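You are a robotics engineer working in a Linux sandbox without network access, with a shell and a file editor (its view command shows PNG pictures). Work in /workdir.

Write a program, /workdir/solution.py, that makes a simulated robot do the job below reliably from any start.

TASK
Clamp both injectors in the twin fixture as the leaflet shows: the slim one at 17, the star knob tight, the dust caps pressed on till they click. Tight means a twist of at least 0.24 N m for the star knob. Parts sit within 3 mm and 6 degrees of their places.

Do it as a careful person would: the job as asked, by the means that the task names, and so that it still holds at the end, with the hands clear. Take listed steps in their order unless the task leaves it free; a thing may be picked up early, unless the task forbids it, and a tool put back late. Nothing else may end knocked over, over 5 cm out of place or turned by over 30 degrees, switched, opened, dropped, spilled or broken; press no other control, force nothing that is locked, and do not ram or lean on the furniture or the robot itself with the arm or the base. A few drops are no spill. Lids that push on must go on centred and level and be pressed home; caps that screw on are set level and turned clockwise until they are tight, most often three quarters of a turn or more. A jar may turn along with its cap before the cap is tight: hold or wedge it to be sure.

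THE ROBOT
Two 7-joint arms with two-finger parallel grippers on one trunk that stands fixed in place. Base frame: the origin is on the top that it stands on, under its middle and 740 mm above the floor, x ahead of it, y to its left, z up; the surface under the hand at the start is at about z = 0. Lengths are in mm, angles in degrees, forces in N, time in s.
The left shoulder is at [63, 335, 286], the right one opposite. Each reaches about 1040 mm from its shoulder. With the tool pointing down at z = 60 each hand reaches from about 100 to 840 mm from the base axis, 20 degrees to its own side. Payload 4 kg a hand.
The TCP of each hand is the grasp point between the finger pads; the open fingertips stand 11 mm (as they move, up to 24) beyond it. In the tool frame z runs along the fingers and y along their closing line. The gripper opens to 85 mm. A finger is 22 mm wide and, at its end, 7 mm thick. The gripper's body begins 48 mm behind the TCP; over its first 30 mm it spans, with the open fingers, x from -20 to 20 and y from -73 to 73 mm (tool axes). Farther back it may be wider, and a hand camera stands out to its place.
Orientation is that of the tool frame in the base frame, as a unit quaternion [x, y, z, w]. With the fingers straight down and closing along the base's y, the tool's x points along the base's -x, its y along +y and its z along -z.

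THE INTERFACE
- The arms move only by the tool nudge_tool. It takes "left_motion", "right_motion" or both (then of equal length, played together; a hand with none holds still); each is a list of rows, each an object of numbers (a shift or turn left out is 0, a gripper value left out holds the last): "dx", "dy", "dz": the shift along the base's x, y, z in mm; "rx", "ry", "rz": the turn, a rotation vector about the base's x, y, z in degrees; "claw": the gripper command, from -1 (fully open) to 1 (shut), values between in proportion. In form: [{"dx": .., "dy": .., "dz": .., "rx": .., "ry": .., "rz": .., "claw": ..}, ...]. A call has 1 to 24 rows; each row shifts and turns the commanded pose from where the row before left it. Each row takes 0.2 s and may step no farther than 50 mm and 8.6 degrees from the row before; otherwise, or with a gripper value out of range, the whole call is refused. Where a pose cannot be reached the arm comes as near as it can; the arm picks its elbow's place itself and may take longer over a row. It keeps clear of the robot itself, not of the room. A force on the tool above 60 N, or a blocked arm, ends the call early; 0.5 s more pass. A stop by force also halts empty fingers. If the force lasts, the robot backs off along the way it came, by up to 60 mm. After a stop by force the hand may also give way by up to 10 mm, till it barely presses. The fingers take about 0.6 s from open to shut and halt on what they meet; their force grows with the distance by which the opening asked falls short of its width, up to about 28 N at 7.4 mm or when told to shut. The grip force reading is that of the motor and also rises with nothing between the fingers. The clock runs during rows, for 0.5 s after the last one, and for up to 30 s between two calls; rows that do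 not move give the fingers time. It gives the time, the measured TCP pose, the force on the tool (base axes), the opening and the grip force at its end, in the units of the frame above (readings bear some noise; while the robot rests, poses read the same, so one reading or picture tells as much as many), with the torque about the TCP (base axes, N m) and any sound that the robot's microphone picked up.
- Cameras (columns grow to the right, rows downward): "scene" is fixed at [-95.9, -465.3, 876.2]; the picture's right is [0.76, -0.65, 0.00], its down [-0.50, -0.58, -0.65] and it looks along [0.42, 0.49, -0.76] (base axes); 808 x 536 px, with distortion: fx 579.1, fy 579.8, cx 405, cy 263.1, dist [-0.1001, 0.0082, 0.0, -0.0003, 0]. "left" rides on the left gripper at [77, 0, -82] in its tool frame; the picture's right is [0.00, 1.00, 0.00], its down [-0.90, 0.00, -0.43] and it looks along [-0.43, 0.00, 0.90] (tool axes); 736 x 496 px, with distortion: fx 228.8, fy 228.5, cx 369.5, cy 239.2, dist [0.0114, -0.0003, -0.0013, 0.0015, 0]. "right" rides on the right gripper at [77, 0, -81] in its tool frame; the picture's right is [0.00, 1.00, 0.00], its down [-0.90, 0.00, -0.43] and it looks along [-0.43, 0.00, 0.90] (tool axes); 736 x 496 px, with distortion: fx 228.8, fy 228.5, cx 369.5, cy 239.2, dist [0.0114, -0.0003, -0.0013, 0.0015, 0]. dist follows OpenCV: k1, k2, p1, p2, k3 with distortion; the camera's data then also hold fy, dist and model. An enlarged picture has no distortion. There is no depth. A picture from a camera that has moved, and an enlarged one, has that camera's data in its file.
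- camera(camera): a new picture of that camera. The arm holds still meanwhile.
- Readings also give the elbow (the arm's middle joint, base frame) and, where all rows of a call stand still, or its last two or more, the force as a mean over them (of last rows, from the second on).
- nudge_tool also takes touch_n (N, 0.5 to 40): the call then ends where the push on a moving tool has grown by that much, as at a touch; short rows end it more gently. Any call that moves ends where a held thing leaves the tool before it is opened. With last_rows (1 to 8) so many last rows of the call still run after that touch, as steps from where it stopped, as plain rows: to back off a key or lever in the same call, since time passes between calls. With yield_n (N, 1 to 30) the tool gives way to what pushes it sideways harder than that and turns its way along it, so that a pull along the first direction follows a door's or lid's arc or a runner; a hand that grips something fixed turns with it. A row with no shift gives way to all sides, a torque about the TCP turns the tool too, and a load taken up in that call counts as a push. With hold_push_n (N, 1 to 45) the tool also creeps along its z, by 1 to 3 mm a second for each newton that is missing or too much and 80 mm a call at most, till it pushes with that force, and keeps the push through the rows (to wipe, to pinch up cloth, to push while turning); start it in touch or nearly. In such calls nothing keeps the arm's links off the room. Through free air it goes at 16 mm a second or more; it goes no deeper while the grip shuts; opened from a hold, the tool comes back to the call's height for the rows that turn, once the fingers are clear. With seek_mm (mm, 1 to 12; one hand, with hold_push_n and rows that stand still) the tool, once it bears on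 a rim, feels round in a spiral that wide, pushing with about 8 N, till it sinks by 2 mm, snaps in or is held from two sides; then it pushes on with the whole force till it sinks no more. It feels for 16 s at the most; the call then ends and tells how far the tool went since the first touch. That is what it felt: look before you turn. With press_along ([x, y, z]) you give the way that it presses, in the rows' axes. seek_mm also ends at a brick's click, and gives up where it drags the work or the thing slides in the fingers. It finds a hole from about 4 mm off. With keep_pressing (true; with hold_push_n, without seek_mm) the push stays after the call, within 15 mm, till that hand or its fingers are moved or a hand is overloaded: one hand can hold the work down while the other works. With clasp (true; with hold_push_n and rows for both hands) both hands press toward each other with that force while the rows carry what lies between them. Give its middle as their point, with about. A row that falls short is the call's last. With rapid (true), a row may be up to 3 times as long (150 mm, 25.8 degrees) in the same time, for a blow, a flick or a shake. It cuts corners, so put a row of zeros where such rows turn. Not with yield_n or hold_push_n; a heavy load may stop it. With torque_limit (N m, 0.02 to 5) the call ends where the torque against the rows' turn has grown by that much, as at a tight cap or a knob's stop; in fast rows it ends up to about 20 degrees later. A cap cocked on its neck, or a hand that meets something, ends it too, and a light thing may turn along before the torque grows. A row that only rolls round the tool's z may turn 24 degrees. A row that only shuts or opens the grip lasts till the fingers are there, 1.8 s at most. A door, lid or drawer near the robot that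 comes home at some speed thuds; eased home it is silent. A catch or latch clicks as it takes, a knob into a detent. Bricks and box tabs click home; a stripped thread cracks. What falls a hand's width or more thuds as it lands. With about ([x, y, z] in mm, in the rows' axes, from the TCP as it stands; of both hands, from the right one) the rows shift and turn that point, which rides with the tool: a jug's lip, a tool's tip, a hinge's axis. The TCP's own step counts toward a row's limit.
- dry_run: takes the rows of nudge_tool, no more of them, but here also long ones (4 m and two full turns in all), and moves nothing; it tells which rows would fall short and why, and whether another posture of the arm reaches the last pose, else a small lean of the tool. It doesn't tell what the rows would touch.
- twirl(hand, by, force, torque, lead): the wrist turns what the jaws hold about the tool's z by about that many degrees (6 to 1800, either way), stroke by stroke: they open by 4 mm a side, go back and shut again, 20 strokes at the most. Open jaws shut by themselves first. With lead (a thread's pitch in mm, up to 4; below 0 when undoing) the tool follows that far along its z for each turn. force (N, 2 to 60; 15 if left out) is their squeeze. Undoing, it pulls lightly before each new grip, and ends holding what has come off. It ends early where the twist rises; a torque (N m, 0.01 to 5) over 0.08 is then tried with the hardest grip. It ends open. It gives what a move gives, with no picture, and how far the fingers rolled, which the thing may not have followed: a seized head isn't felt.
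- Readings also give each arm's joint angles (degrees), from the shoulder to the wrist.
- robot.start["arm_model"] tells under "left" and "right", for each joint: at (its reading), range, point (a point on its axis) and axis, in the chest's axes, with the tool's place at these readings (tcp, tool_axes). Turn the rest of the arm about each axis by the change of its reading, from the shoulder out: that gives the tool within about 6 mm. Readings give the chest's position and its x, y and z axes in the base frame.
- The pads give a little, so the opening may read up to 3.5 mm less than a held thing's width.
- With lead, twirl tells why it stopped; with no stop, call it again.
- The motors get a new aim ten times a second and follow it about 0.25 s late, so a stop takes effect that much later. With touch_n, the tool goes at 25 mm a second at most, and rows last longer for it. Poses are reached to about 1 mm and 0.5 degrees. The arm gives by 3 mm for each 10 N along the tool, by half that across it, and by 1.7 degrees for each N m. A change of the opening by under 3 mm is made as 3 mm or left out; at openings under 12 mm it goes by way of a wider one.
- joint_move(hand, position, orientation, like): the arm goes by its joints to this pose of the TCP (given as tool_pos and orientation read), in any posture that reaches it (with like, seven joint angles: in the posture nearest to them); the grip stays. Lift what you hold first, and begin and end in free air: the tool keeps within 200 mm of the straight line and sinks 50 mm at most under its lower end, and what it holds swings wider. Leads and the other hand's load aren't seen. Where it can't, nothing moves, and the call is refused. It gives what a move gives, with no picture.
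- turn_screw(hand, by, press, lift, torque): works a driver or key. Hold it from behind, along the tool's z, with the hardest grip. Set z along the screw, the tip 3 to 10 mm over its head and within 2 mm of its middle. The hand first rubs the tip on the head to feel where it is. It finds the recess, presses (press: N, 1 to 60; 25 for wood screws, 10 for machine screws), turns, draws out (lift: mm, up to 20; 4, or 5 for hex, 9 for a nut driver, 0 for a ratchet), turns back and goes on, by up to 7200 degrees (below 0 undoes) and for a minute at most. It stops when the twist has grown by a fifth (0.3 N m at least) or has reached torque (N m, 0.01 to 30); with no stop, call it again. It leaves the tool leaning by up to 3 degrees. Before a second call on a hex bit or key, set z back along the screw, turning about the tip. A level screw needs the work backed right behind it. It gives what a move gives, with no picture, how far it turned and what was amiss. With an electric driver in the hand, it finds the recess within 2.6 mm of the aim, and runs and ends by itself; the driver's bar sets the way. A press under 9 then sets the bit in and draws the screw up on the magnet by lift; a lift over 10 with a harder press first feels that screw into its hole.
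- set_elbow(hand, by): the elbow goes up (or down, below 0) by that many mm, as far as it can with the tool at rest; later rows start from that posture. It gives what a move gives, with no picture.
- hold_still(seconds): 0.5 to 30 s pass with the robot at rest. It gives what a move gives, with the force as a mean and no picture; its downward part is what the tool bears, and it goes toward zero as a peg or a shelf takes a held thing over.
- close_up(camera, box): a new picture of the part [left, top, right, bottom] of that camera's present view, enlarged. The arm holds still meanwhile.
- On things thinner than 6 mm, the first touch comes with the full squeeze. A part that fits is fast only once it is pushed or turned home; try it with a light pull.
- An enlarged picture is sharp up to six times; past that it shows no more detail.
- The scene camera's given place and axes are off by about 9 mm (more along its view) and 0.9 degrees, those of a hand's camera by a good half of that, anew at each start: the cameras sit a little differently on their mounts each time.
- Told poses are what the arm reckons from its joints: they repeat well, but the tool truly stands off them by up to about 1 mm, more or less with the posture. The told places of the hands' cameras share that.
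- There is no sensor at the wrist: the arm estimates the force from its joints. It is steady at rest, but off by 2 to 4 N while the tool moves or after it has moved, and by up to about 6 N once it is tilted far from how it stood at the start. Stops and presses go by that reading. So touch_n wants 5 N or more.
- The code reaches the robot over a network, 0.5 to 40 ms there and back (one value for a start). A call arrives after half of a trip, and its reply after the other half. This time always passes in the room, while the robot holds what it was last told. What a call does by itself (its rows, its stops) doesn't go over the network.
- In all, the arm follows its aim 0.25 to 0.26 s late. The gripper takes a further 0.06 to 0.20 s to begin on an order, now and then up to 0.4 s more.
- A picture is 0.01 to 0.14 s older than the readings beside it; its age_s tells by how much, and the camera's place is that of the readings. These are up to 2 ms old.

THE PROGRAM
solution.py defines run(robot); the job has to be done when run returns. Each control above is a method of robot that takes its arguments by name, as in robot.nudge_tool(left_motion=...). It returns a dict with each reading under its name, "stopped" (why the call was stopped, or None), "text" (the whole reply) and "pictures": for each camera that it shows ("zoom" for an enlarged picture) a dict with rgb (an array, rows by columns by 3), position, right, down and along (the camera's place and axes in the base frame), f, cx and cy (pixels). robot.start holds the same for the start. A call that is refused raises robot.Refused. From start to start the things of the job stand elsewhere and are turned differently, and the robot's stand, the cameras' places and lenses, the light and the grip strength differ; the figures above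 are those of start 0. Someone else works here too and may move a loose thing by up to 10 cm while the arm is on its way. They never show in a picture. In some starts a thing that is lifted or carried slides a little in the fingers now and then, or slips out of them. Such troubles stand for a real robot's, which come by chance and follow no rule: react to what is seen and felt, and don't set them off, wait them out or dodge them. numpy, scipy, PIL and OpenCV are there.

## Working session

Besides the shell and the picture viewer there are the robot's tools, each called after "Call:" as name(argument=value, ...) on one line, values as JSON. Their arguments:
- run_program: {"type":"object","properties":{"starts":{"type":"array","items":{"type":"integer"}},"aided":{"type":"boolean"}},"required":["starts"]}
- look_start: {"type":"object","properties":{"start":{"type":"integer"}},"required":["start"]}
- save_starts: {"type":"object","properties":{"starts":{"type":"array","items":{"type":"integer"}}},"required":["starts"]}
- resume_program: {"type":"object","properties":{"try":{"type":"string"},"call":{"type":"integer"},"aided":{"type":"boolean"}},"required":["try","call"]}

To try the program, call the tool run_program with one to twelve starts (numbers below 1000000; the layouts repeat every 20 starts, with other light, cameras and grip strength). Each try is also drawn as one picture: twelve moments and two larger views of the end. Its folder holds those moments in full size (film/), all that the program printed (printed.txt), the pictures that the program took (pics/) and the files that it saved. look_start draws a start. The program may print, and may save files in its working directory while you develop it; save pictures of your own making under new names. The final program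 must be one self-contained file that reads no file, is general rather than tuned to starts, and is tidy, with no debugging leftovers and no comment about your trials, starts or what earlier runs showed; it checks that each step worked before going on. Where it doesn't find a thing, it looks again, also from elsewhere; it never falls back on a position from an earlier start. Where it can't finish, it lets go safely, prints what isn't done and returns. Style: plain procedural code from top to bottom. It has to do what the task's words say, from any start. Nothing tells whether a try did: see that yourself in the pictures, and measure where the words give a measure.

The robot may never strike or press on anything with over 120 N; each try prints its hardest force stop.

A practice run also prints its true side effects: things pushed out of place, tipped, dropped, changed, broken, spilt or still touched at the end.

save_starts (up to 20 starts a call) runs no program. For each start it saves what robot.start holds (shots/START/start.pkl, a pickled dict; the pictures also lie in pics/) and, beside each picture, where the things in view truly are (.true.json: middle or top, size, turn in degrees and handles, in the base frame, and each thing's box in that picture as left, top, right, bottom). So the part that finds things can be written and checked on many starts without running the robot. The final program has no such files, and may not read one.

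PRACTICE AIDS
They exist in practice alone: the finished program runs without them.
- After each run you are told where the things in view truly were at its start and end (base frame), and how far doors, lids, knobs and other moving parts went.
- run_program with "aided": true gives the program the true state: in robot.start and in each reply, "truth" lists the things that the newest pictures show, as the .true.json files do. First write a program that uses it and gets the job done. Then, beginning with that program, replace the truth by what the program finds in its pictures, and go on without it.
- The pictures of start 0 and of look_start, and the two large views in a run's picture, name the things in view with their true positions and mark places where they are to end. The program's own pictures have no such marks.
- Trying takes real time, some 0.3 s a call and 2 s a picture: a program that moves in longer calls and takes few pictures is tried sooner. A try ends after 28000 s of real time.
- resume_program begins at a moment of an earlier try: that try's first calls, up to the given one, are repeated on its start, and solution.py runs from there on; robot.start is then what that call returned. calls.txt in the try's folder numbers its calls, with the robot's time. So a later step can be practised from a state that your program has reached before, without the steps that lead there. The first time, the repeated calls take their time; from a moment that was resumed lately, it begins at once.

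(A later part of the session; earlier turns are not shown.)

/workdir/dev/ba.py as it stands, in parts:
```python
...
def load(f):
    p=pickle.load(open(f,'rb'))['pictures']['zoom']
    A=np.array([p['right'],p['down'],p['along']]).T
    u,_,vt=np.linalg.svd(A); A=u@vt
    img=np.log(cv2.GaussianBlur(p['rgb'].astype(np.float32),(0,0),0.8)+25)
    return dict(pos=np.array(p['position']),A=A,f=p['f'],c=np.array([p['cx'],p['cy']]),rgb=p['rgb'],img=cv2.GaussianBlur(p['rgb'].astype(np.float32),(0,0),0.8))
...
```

View /workdir/pics/m2.png

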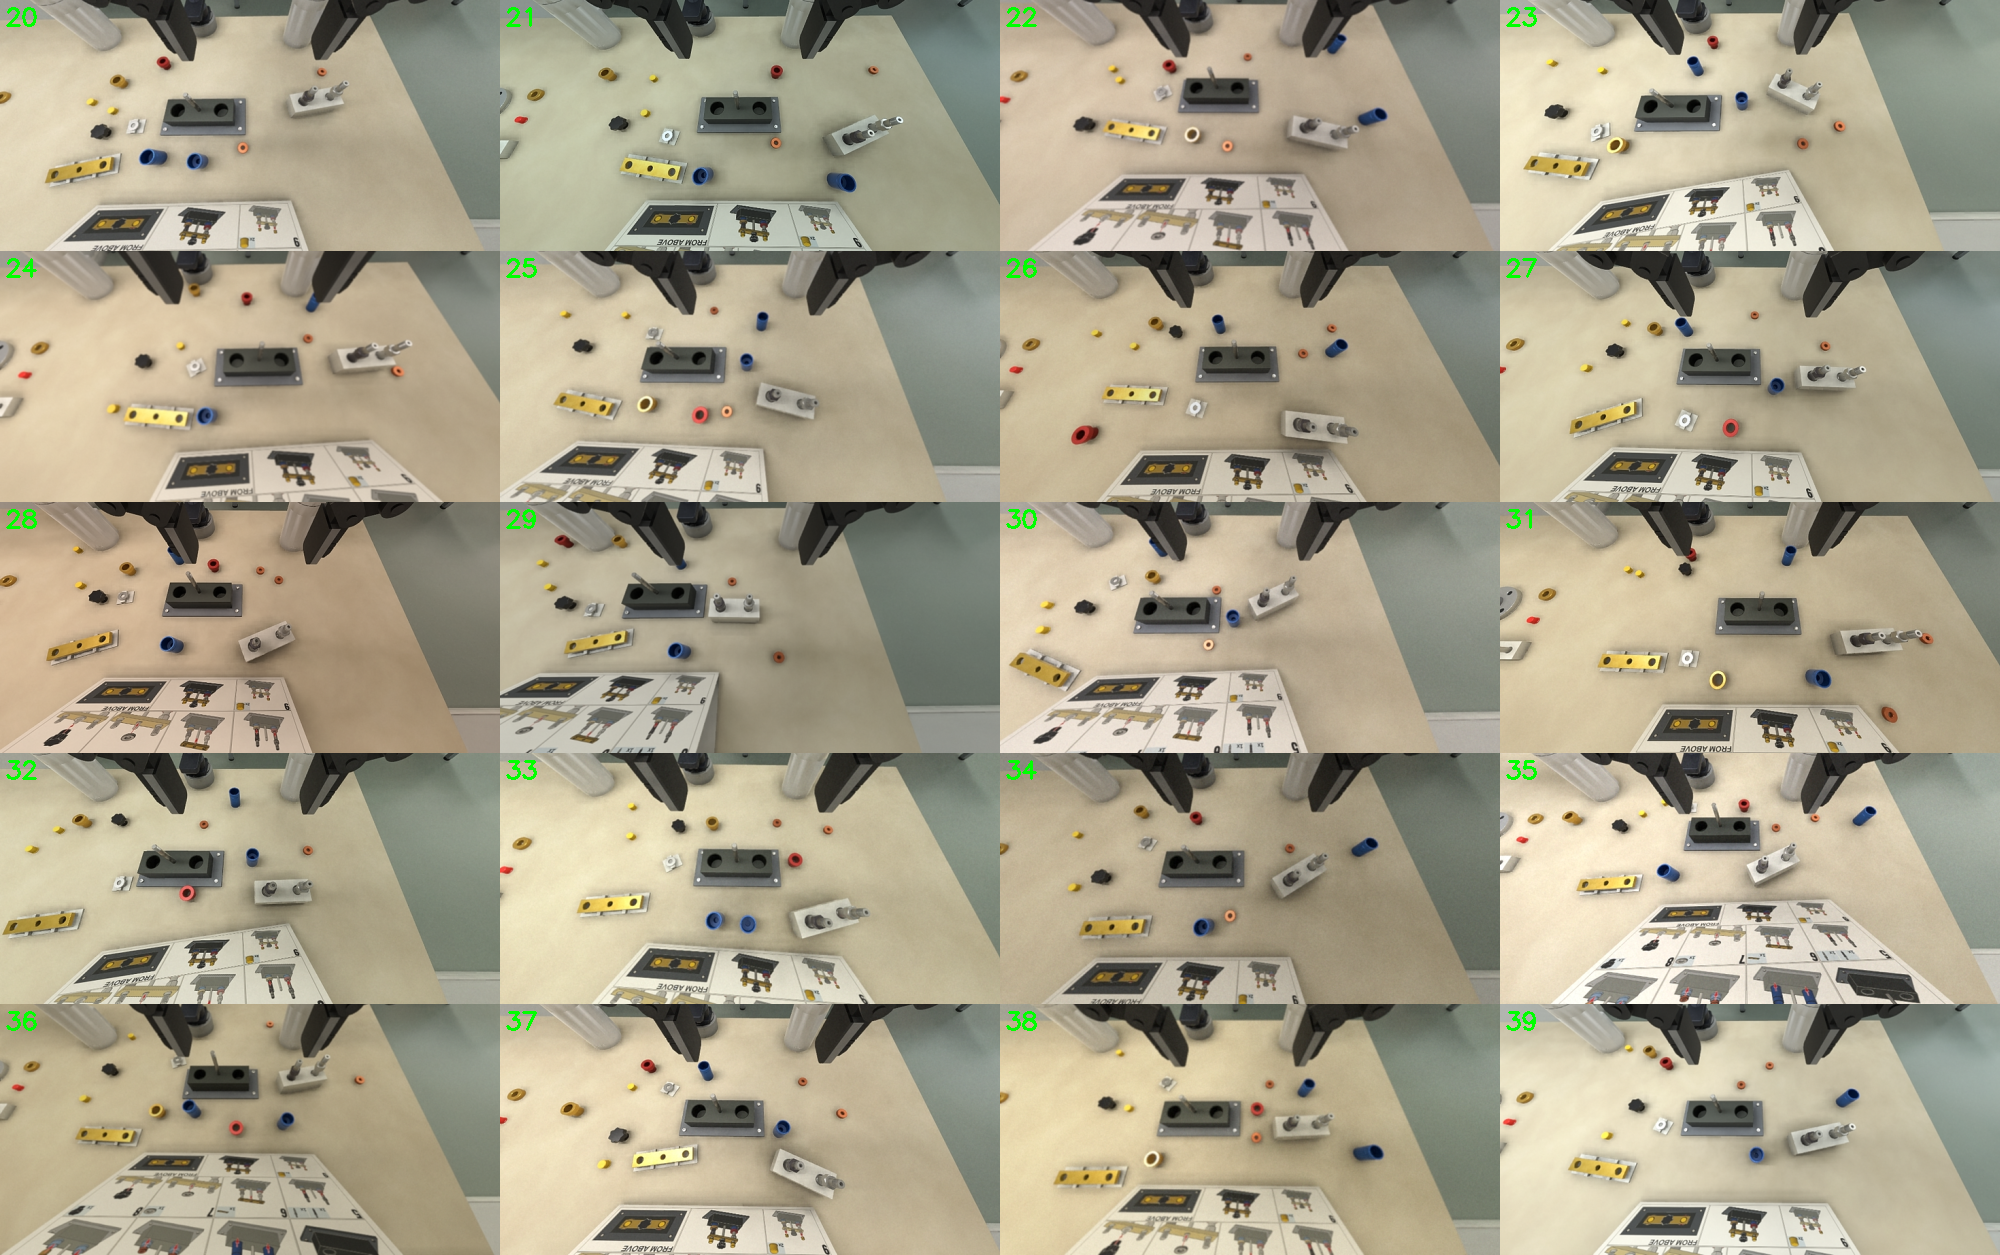

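View /workdir/pics/m1.png

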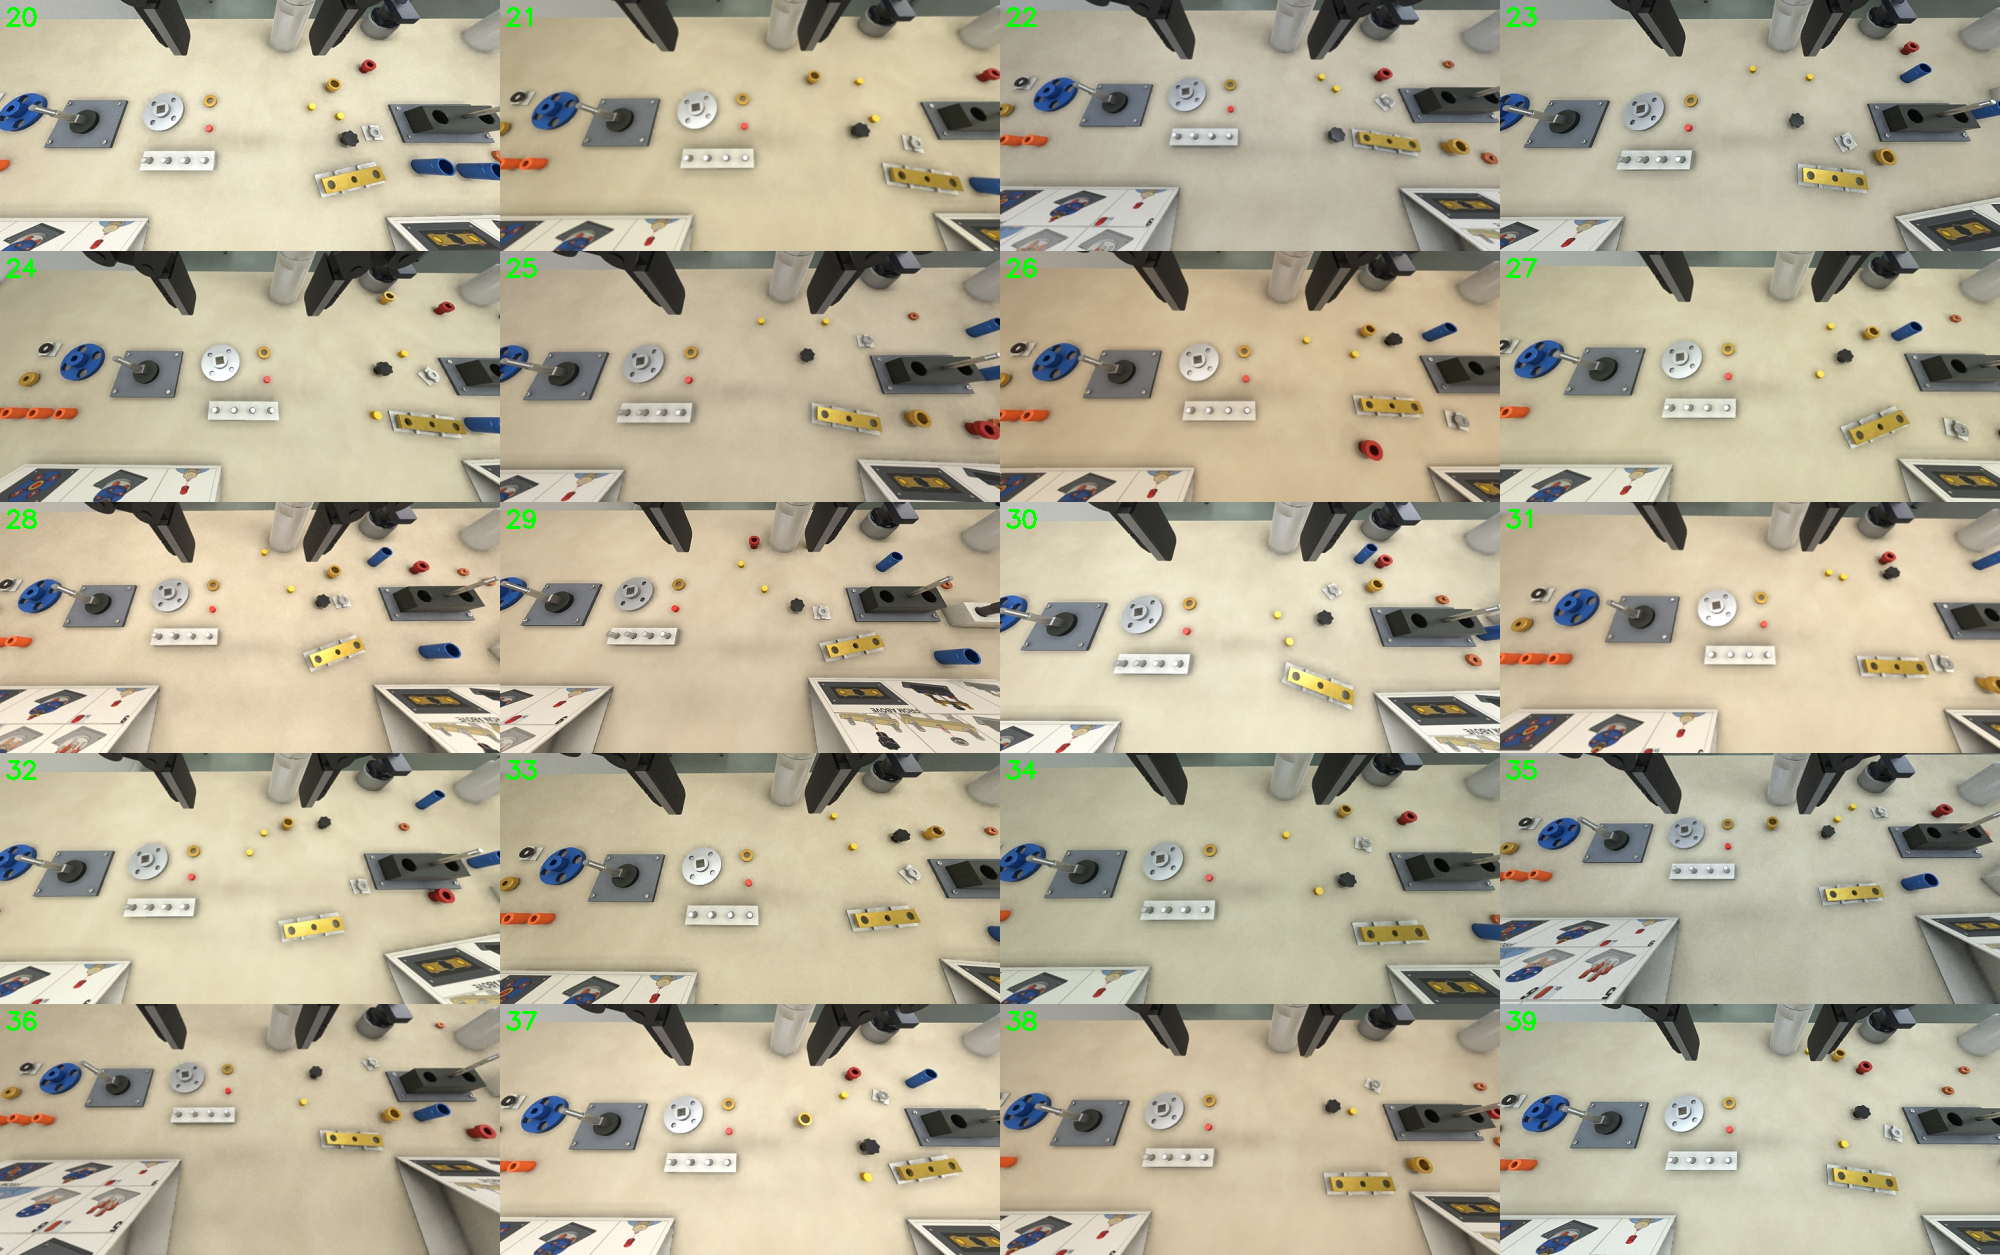

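```bash
cd /workdir && ls runs/004_start0/*.pkl runs/007_start0/*.pkl runs/009_start0/*.pkl runs/010_start0/*.pkl runs/011_start0/*.pkl | tr '\n' ' ' | sed 's/runs\///g; s/_start0//g'; cat dev/mont.py; python3 -c "
import json;t=json.load(open('shots/0/pics/000_left.true.json'));print(json.dumps(t)[:900])"; ls shots/0/pics; python3 dev/mont.py pics/m1.png 3 660 runs/007_start0/*_hover.png runs/009_start0/*_hover.png runs/010_start0/*_hover.png runs/011_start0/*_hover.png
```

```text
004/fix_top.pkl 004/z_bridge.pkl 004/z_cap.pkl 004/z_chamber.pkl 004/z_fix_front.pkl 004/z_fix_top.pkl 004/z_inj.pkl 004/z_inj2.pkl 004/z_knob.pkl 004/z_narrow.pkl 004/z_ring.pkl 004/z_washer.pkl 004/z_wide.pkl 004/z_wide2.pkl 007/a_ch1_done.pkl 007/a_ch1_hover.pkl 007/a_ch1_over.pkl 007/a_ch1_shut.pkl 007/b_ch2_done.pkl 007/b_ch2_hover.pkl 007/b_ch2_over.pkl 007/b_ch2_shut.pkl 007/c_r1_done.pkl 007/c_r1_hover.pkl 007/c_r1_over.pkl 007/c_r1_shut.pkl 009/d_r2_hover.pkl 009/d_r2_shut.pkl 009/d_r2s_done.pkl 009/d_r2s_over.pkl 009/e_r2_done.pkl 009/e_r2_hover.pkl 009/e_r2_over.pkl 009/e_r2_shut.pkl 009/f_nar_done.pkl 009/f_nar_hover.pkl 009/f_nar_over.pkl 009/f_nar_shut.pkl 009/g_wide_done.pkl 009/g_wide_hover.pkl 009/g_wide_over.pkl 009/g_wide_shut.pkl 009/h_slim_done.pkl 009/h_slim_hover.pkl 009/h_slim_over.pkl 009/h_slim_shut.pkl 009/h_slim_side.pkl 009/i_thick_done.pkl 009/i_thick_hover.pkl 009/i_thick_over.pkl 009/i_thick_shut.pkl 009/i_thick_side.pkl 009/side_all.pkl 009/side_hand.pkl 010/j_bridge_done.pkl 010/j_bridge_hover.pkl 010/j_bridge_over.pkl 010/j_bridge_shut.pkl 010/k_washer_done.pkl 010/k_washer_hover.pkl 010/k_washer_over.pkl 010/k_washer_shut.pkl 010/l_knob_hover.pkl 010/l_knob_over.pkl 010/l_knob_shut.pkl 010/l_knob_touch.pkl 010/l_knob_tw0.pkl 010/l_knob_tw1.pkl 010/l_knob_tw2.pkl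 011/grip0.pkl 011/grip1.pkl 011/grip2.pkl 011/grip3.pkl 011/l_knob_done.pkl 011/l_knob_tw.pkl 011/m_cap1_done.pkl 011/m_cap1_hover.pkl 011/m_cap1_over.pkl 011/m_cap1_shut.pkl 011/n_cap2_done.pkl 011/n_cap2_hover.pkl 011/n_cap2_over.pkl 011/n_cap2_shut.pkl import sys
from PIL import Image, ImageDraw
out=sys.argv[1]; cols=int(sys.argv[2]); w=int(sys.argv[3]); fs=sys.argv[4:]
ims=[Image.open(f).convert('RGB') for f in fs]
ims=[im.resize((w,int(im.size[1]*w/im.size[0])),Image.LANCZOS) for im in ims]
h=max(i.size[1] for i in ims)
o=Image.new('RGB',(cols*w,h*((len(ims)+cols-1)//cols)))
for k,im in enumerate(ims):
    ImageDraw.Draw(im).text((3,3),fs[k].split('/')[-1],fill=(255,0,255))
    o.paste(im,((k%cols)*w,(k//cols)*h))
o.save(out)
{"time_s": 0.0, "things": [{"name": "spray chamber", "centre": [438.0, -52.0, 30.0], "size": [32.0, 32.0, 60.0], "yaw": -85.0, "tilt": 0, "foot_top_z": [0.0, 60.0], "box": [285, 198, 308, 220]}, {"name": "nozzle seat ring", "centre": [200.0, 387.0, 5.0], "size": [25.0, 25.0, 10.0], "yaw": 33.0, "tilt": 0, "foot_top_z": [0.0, 10.0], "box": [516, 71, 534, 89]}, {"name": "narrow clamping sleeve", "centre": [171.0, -96.0, 16.0], "size": [34.0, 34.0, 32.0], "yaw": 132.0, "tilt": 0, "foot_top_z": [0.0, 32.0], "box": [239, 41, 265, 70]}, {"name": "slim injector", "centre": [301.0, 367.0, 64.0], "size": [23.0, 23.0, 120.0], "yaw": -80.0, "tilt": 1, "foot_top_z": [4.0, 124.0], "box": [506, 135, 544, 151]}, {"name": "spray chamber", "centre": [446.0, 49.0, 30.0], "size": [32.0, 32.0, 60.0], "yaw": -136.0, "tilt": 0, "foot_top_z": [0.0, 60.0], "box": [334, 202, 352, 224]}, {"name": "nozzle seat rin
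000_left.json
000_left.png
000_left.true.json
000_right.json
000_right.png
000_right.true.json
000_scene.json
000_scene.png
000_scene.true.json
```

View /workdir/pics/m1.png

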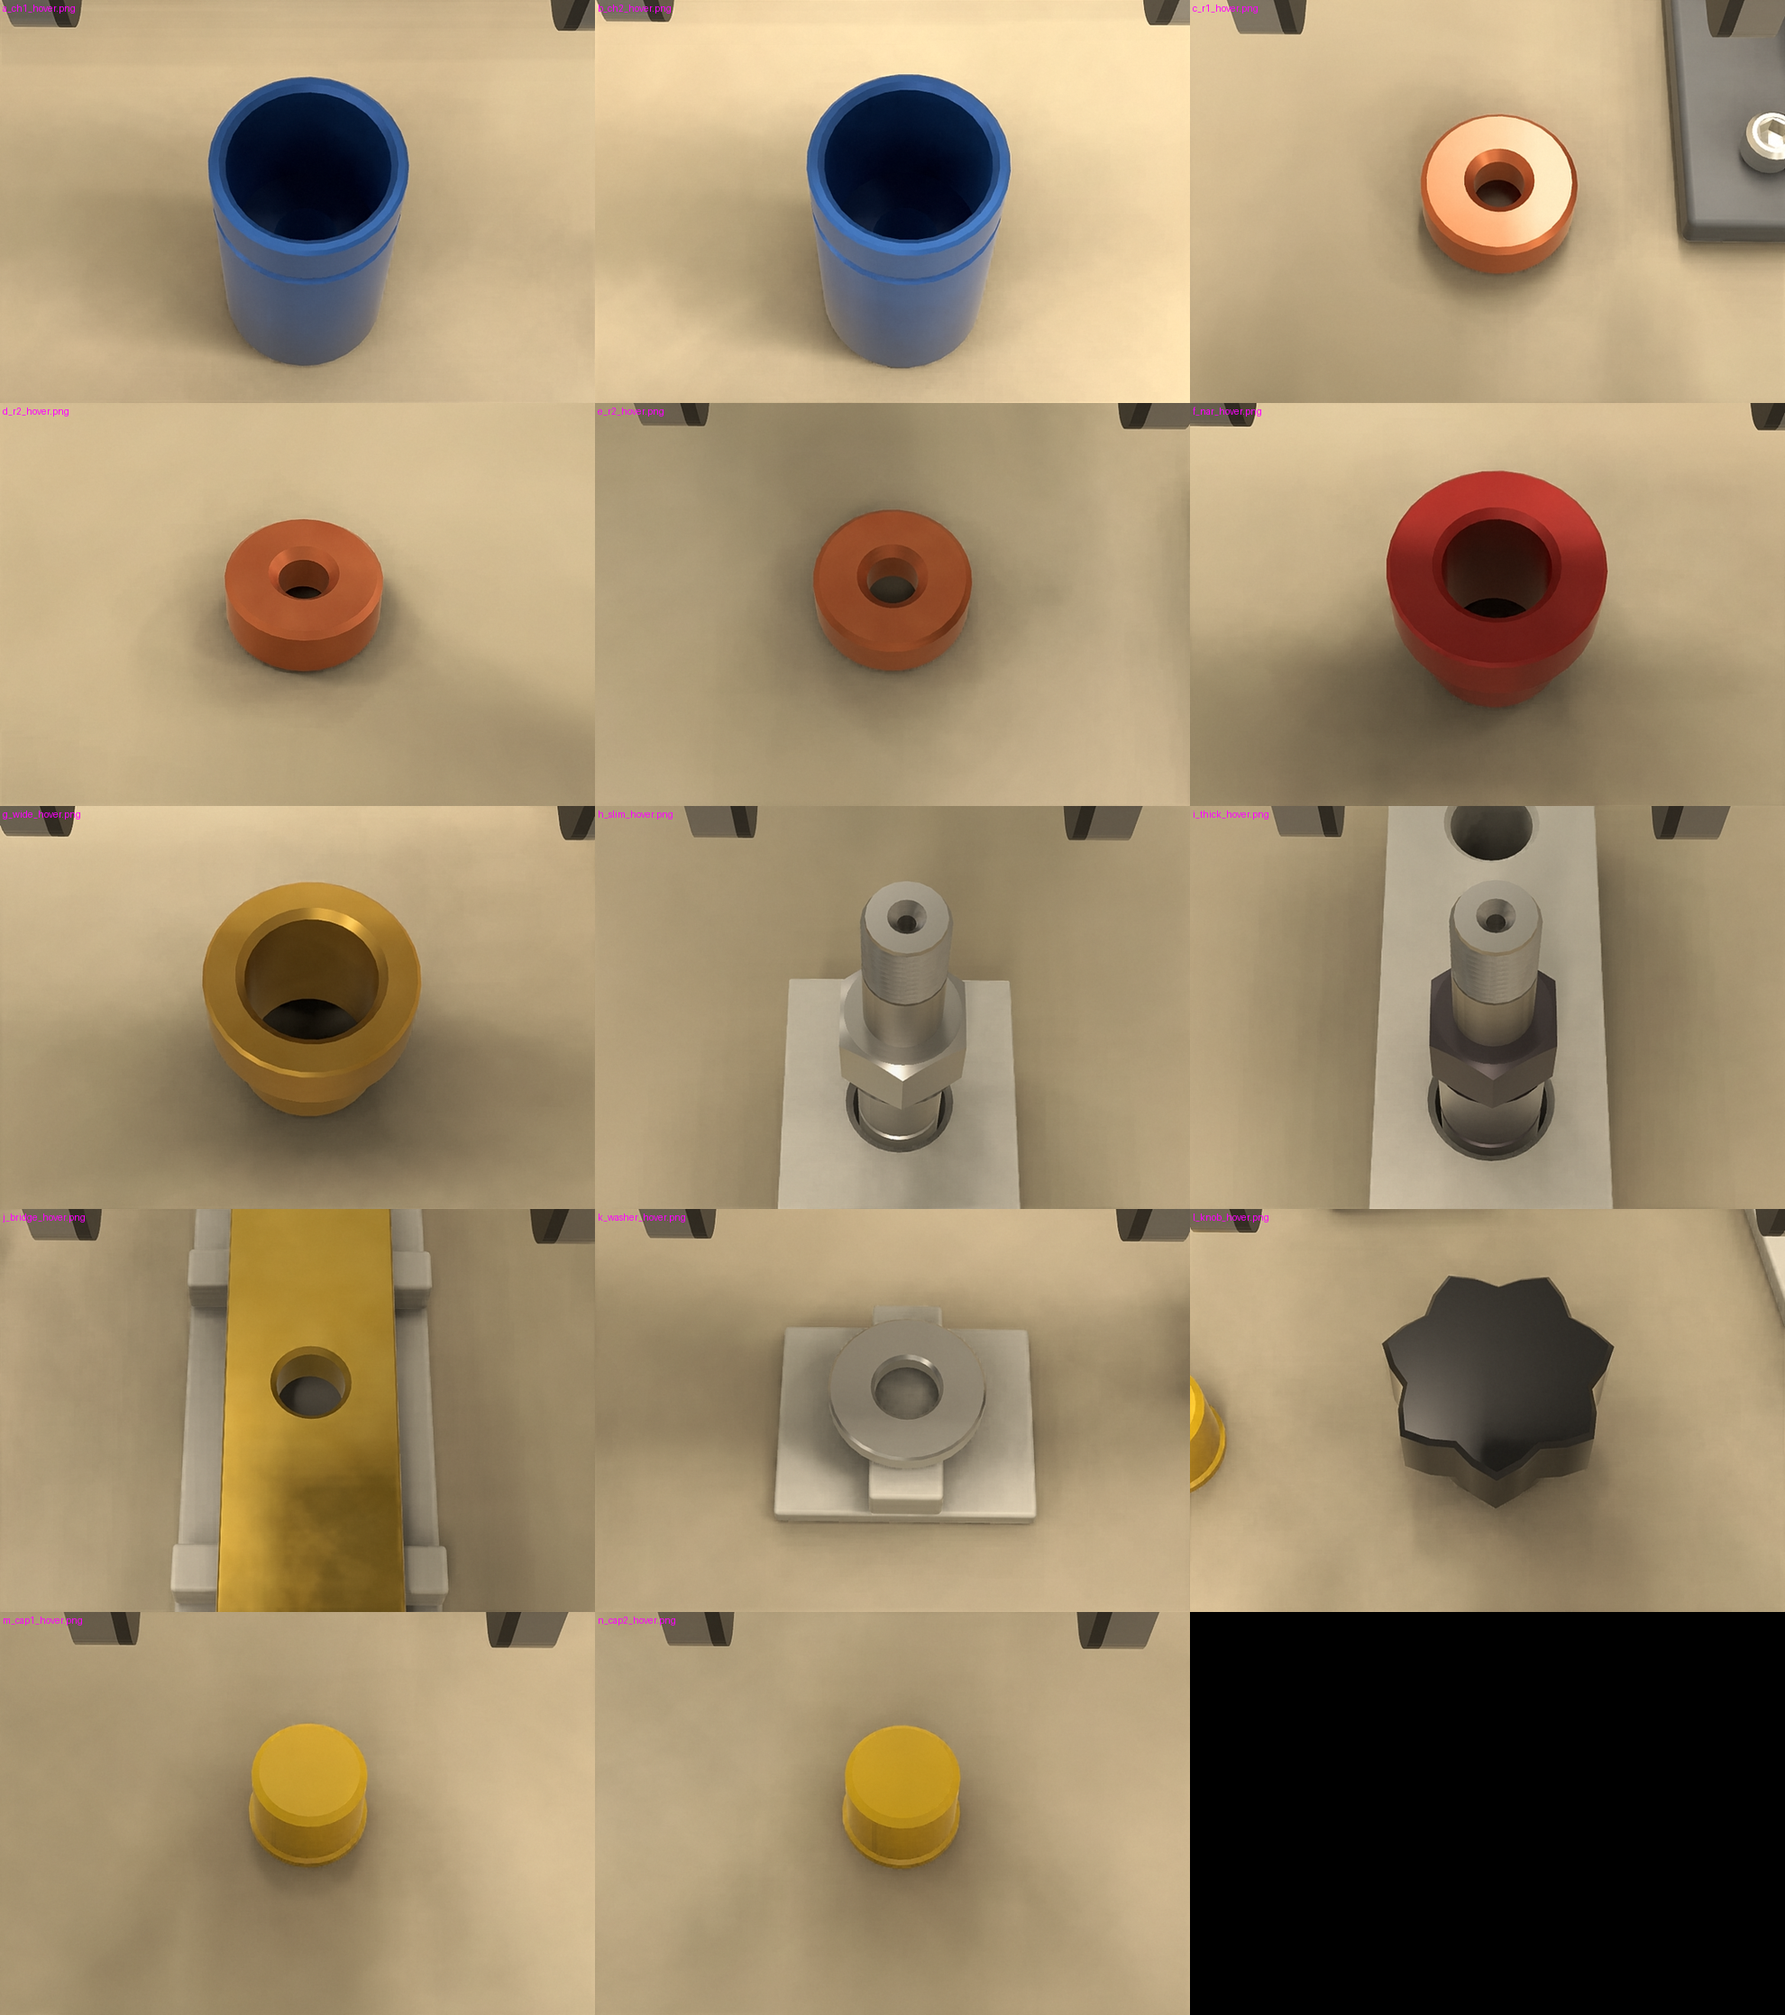

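```bash
cd /workdir && python3 dev/mont.py pics/m1.png 4 490 runs/007_start0/{a,c}*_over.png runs/009_start0/{f,g,h,i}*_over.png runs/010_start0/*_over.png runs/011_start0/m*_over.png runs/009_start0/{h,i}*_side.png runs/009_start0/side_all.png  runs/011_start0/{l_knob_done,n_cap2_done}.png runs/009_start0/e_r2_done.png
```

```text
(no output)
```

View /workdir/pics/m1.png

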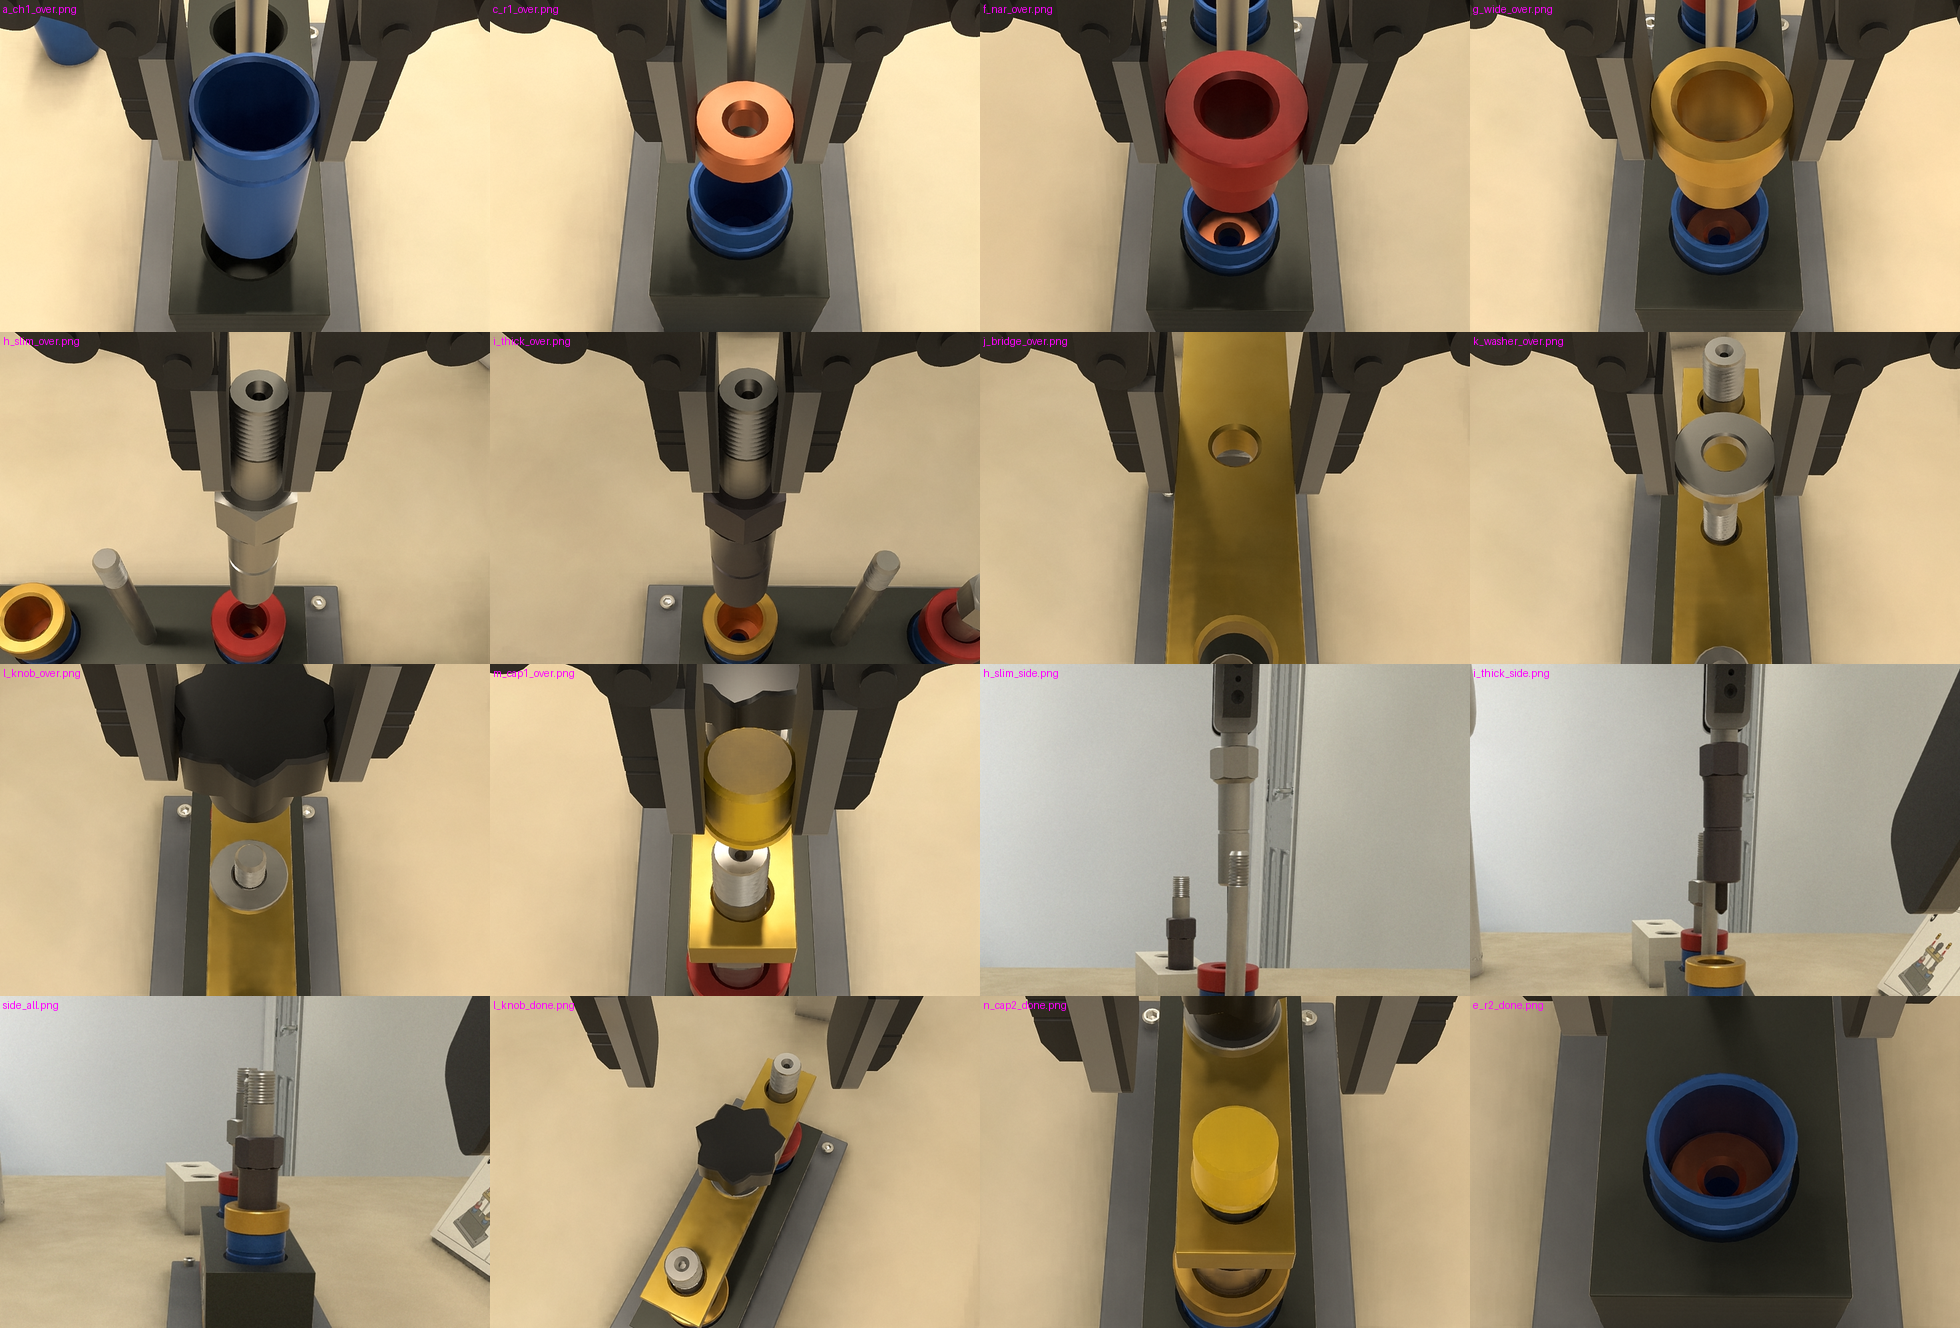

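```bash
cd /workdir && cat > dev/t1.py <<'E'
import pickle,numpy as np,glob
from scipy.spatial.transform import Rotation as Rot
np.set_printoptions(precision=2,suppress=True,linewidth=200)
for n in (20,21,22,23,24,25):
    d=glob.glob(f'runs/01[23]_start{n}')[0]
    for k in range(7):
        q=pickle.load(open(f'{d}/s{k}.pkl','rb')); p=q['pictures']['zoom']; h=q['hand']; r=q['r']
        R=Rot.from_quat(r[h+'_orientation']).as_matrix(); A=np.array([p['right'],p['down'],p['along']]).T
        b=np.array(p['position'])-r[h+'_tool_pos']-R@[77.05,0.05,-81.5]
        M=np.array([[0,1,0],[-.902,0,-.431],[-.431,0,.902]]).T
        print(n,h,b,Rot.from_matrix(A@M.T@R.T).as_rotvec(degrees=True),end=' | ' if k not in(3,6) else '\n')
print({k:v for k,v in p.items() if k!='rgb'}); print(q['text']); print(r.keys())
E
python3 dev/t1.py | sed 's/left//g;s/right //g'
```

```text
20  [ 0.53  0.2  -0.29] [-0.02 -0.16  0.05] | 20  [ 0.84  0.42 -0.66] [-0.11 -0.08  0.08] | 20  [ 0.84  0.66 -0.56] [-0.14 -0.06  0.02] | 20  [ 0.57  0.52 -0.49] [-0.02 -0.02  0.12]
20 [0.33 0.26 0.29] [-0.13 -0.03 -0.03] | 20 [ 0.19 -0.14  0.26] [ 0.03 -0.08 -0.02] | 20 [0.41 0.3  0.35] [-0.08 -0.1   0.01]
21  [-1.11  0.23 -0.45] [-0.02 -0.03  0.01] | 21  [-1.02  0.32 -0.71] [-0.01 -0.06 -0.09] | 21  [-0.99 -0.04 -0.75] [ 0.03 -0.   -0.09] | 21  [-1.22 -0.02 -0.7 ] [ 0.05 -0.03 -0.07]
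21 [-0.71  0.64  0.54] [-0.07 -0.06  0.01] | 21 [-0.75  0.32  0.4 ] [ 0.06 -0.09 -0.03] | 21 [-0.52  0.37  0.69] [ 0.06  0.01 -0.  ]
22  [-0.09  0.81 -0.65] [-0.08 -0.   -0.  ] | 22  [-0.25  0.86 -0.4 ] [-0.   -0.03  0.05] | 22  [-0.21  0.86 -0.45] [-0.05 -0.08  0.1 ] | 22  [-0.02  0.72 -0.25] [ 0.   -0.03  0.07]
22 [0.04 1.01 0.27] [-0.02 -0.05  0.03] | 22 [-0.26  0.59  0.67] [ 0.03  0.02 -0.01] | 22 [-0.06  0.54  0.27] [ 0.02 -0.03  0.03]
23  [-0.47 -0.9  -0.59] [ 0.   -0.07  0.01] | 23  [-0.06 -0.85 -0.66] [-0.06  0.07 -0.1 ] | 23  [-0.12 -0.81 -0.51] [ 0.02 -0.   -0.02] | 23  [-0.19 -1.13 -0.41] [ 0.03 -0.01 -0.09]
23 [-0.2  -0.43  0.14] [-0.12  0.07 -0.06] | 23 [-0.64 -0.57  0.36] [-0.04 -0.04  0.02] | 23 [-0.24 -0.93  0.76] [ 0.04 -0.08 -0.03]
24  [ 0.21  0.33 -0.55] [-0.01 -0.01 -0.07] | 24  [ 0.19  0.64 -0.35] [ 0.11 -0.08 -0.03] | 24  [ 0.09  0.72 -0.45] [ 0.09 -0.02 -0.07] | 24  [ 0.4   0.54 -0.5 ] [ 0.06  0.03 -0.04]
24 [ 0.58  0.51 -0.04] [ 0.04  0.05 -0.06] | 24 [0.32 0.47 0.21] [ 0.07 -0.04 -0.03] | 24 [0.22 0.62 0.21] [ 0.09 -0.07  0.01]
25  [-0.29 -0.6  -0.75] [ 0.05 -0.06  0.12] | 25  [-0.42 -0.5  -0.71] [ 0.05 -0.04  0.08] | 25  [-0.29 -0.85 -0.65] [ 0.   -0.03  0.04] | 25  [-0.5  -0.94 -0.54] [ 0.08 -0.06  0.09]
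25 [ 0.17 -1.87 -0.63] [ 0.01 -0.08  0.02] | 25 [ 1.15 -0.25 -0.6 ] [ 0.01 -0.05  0.03] | 25 [ 0.95 -0.54 -0.4 ] [ 0.05 -0.12  0.14]
{'position': array([ 457.6, -129.9,  421. ]), 'right': array([-0., -1., -0.]), 'down': array([-0.9 ,  0.  ,  0.43]), 'along': array([-0.43,  0.  , -0.9 ]), 'f': 232.8, 'cx': 371.7, 'cy': 239.8, 'age_s': 0.025}
1.02 times; it has an f, cx and cy of its own
dict_keys(['stopped', 'text', 'clock', '_tool_pos', '_orientation', '_contact_force', '_moment', '_width', '_grasp_force', '_joint angles', '_elbow', 'right_tool_pos', 'right_orientation', 'right_contact_force', 'right_moment', 'right_width', 'right_grasp_force', 'right_joint angles', 'right_elbow', "joints allow a turn about the tool's z of", 'chest position', 'chest axes', 'truth'])
```

```bash
cd /workdir && python3 - <<'E'
import json,glob
seen={}
for f in sorted(glob.glob('shots/*/pics/*.true.json')):
    for t in json.load(open(f))['things']:
        seen.setdefault(t['name'],t)
for k,t in seen.items(): print(k,t['centre'],t['size'],t['yaw'],t['tilt'],t['foot_top_z'],[x for x in t if x not in('name','centre','size','yaw','tilt','foot_top_z','box')])
E
python3 - <<'E'
import cv2,pickle,numpy as np
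def L(f): return pickle.load(open('/workdir/runs/'+f+'.pkl','rb'))['pictures']['zoom']['rgb'][::-1,::-1,::-1]
a=[L('004_start0/z_fix_front'),L('004_start0/z_bridge'),L('004_start0/z_knob'),L('004_start0/z_inj2')]
cv2.imwrite('/workdir/pics/m1.png',np.vstack([np.hstack(a[:2]),np.hstack(a[2:])]))
E
```

```text
spray chamber [438.0, -52.0, 30.0] [32.0, 32.0, 60.0] -85.0 0 [0.0, 60.0] []
nozzle seat ring [200.0, 387.0, 5.0] [25.0, 25.0, 10.0] 33.0 0 [0.0, 10.0] []
narrow clamping sleeve [171.0, -96.0, 16.0] [34.0, 34.0, 32.0] 132.0 0 [0.0, 32.0] []
slim injector [301.0, 367.0, 64.0] [23.0, 23.0, 120.0] -80.0 1 [4.0, 124.0] []
wide clamping sleeve [235.0, -213.0, 16.0] [34.0, 34.0, 32.0] -107.0 0 [0.0, 32.0] []
thick injector [313.0, 300.0, 64.0] [23.0, 23.0, 120.0] -80.0 1 [4.0, 124.0] []
clamp bridge [462.0, -222.0, 18.0] [136.0, 28.0, 10.0] -79.0 0 [13.0, 23.0] []
clamp washer [361.0, -135.0, 14.0] [25.0, 25.0, 4.0] -87.0 0 [12.0, 16.0] []
inlet dust cap [293.0, -279.0, 8.0] [18.0, 19.0, 16.0] -136.0 0 [0.0, 16.0] []
star knob [378.0, -209.0, 15.0] [35.0, 34.0, 30.0] 141.0 0 [0.0, 30.0] []
clamp rest [462.0, -222.0, 7.0] [150.0, 44.0, 13.0] -79.0 0 [0.0, 13.0] []
washer perch [361.0, -135.0, 6.0] [44.0, 36.0, 12.0] -87.0 0 [0.0, 12.0] []
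injector fixture leaflet [624.0, 45.0, 133.0] [420.0, 193.0, 265.0] -89.0 0 [0.0, 265.0] []
drive pin [425.0, -597.0, 26.0] [12.0, 12.0, 44.0] -90.0 0 [4.0, 48.0] []
injector rack [405.0, 442.0, 26.0] [124.0, 48.0, 52.0] -87.0 0 [0.0, 52.0] []
```

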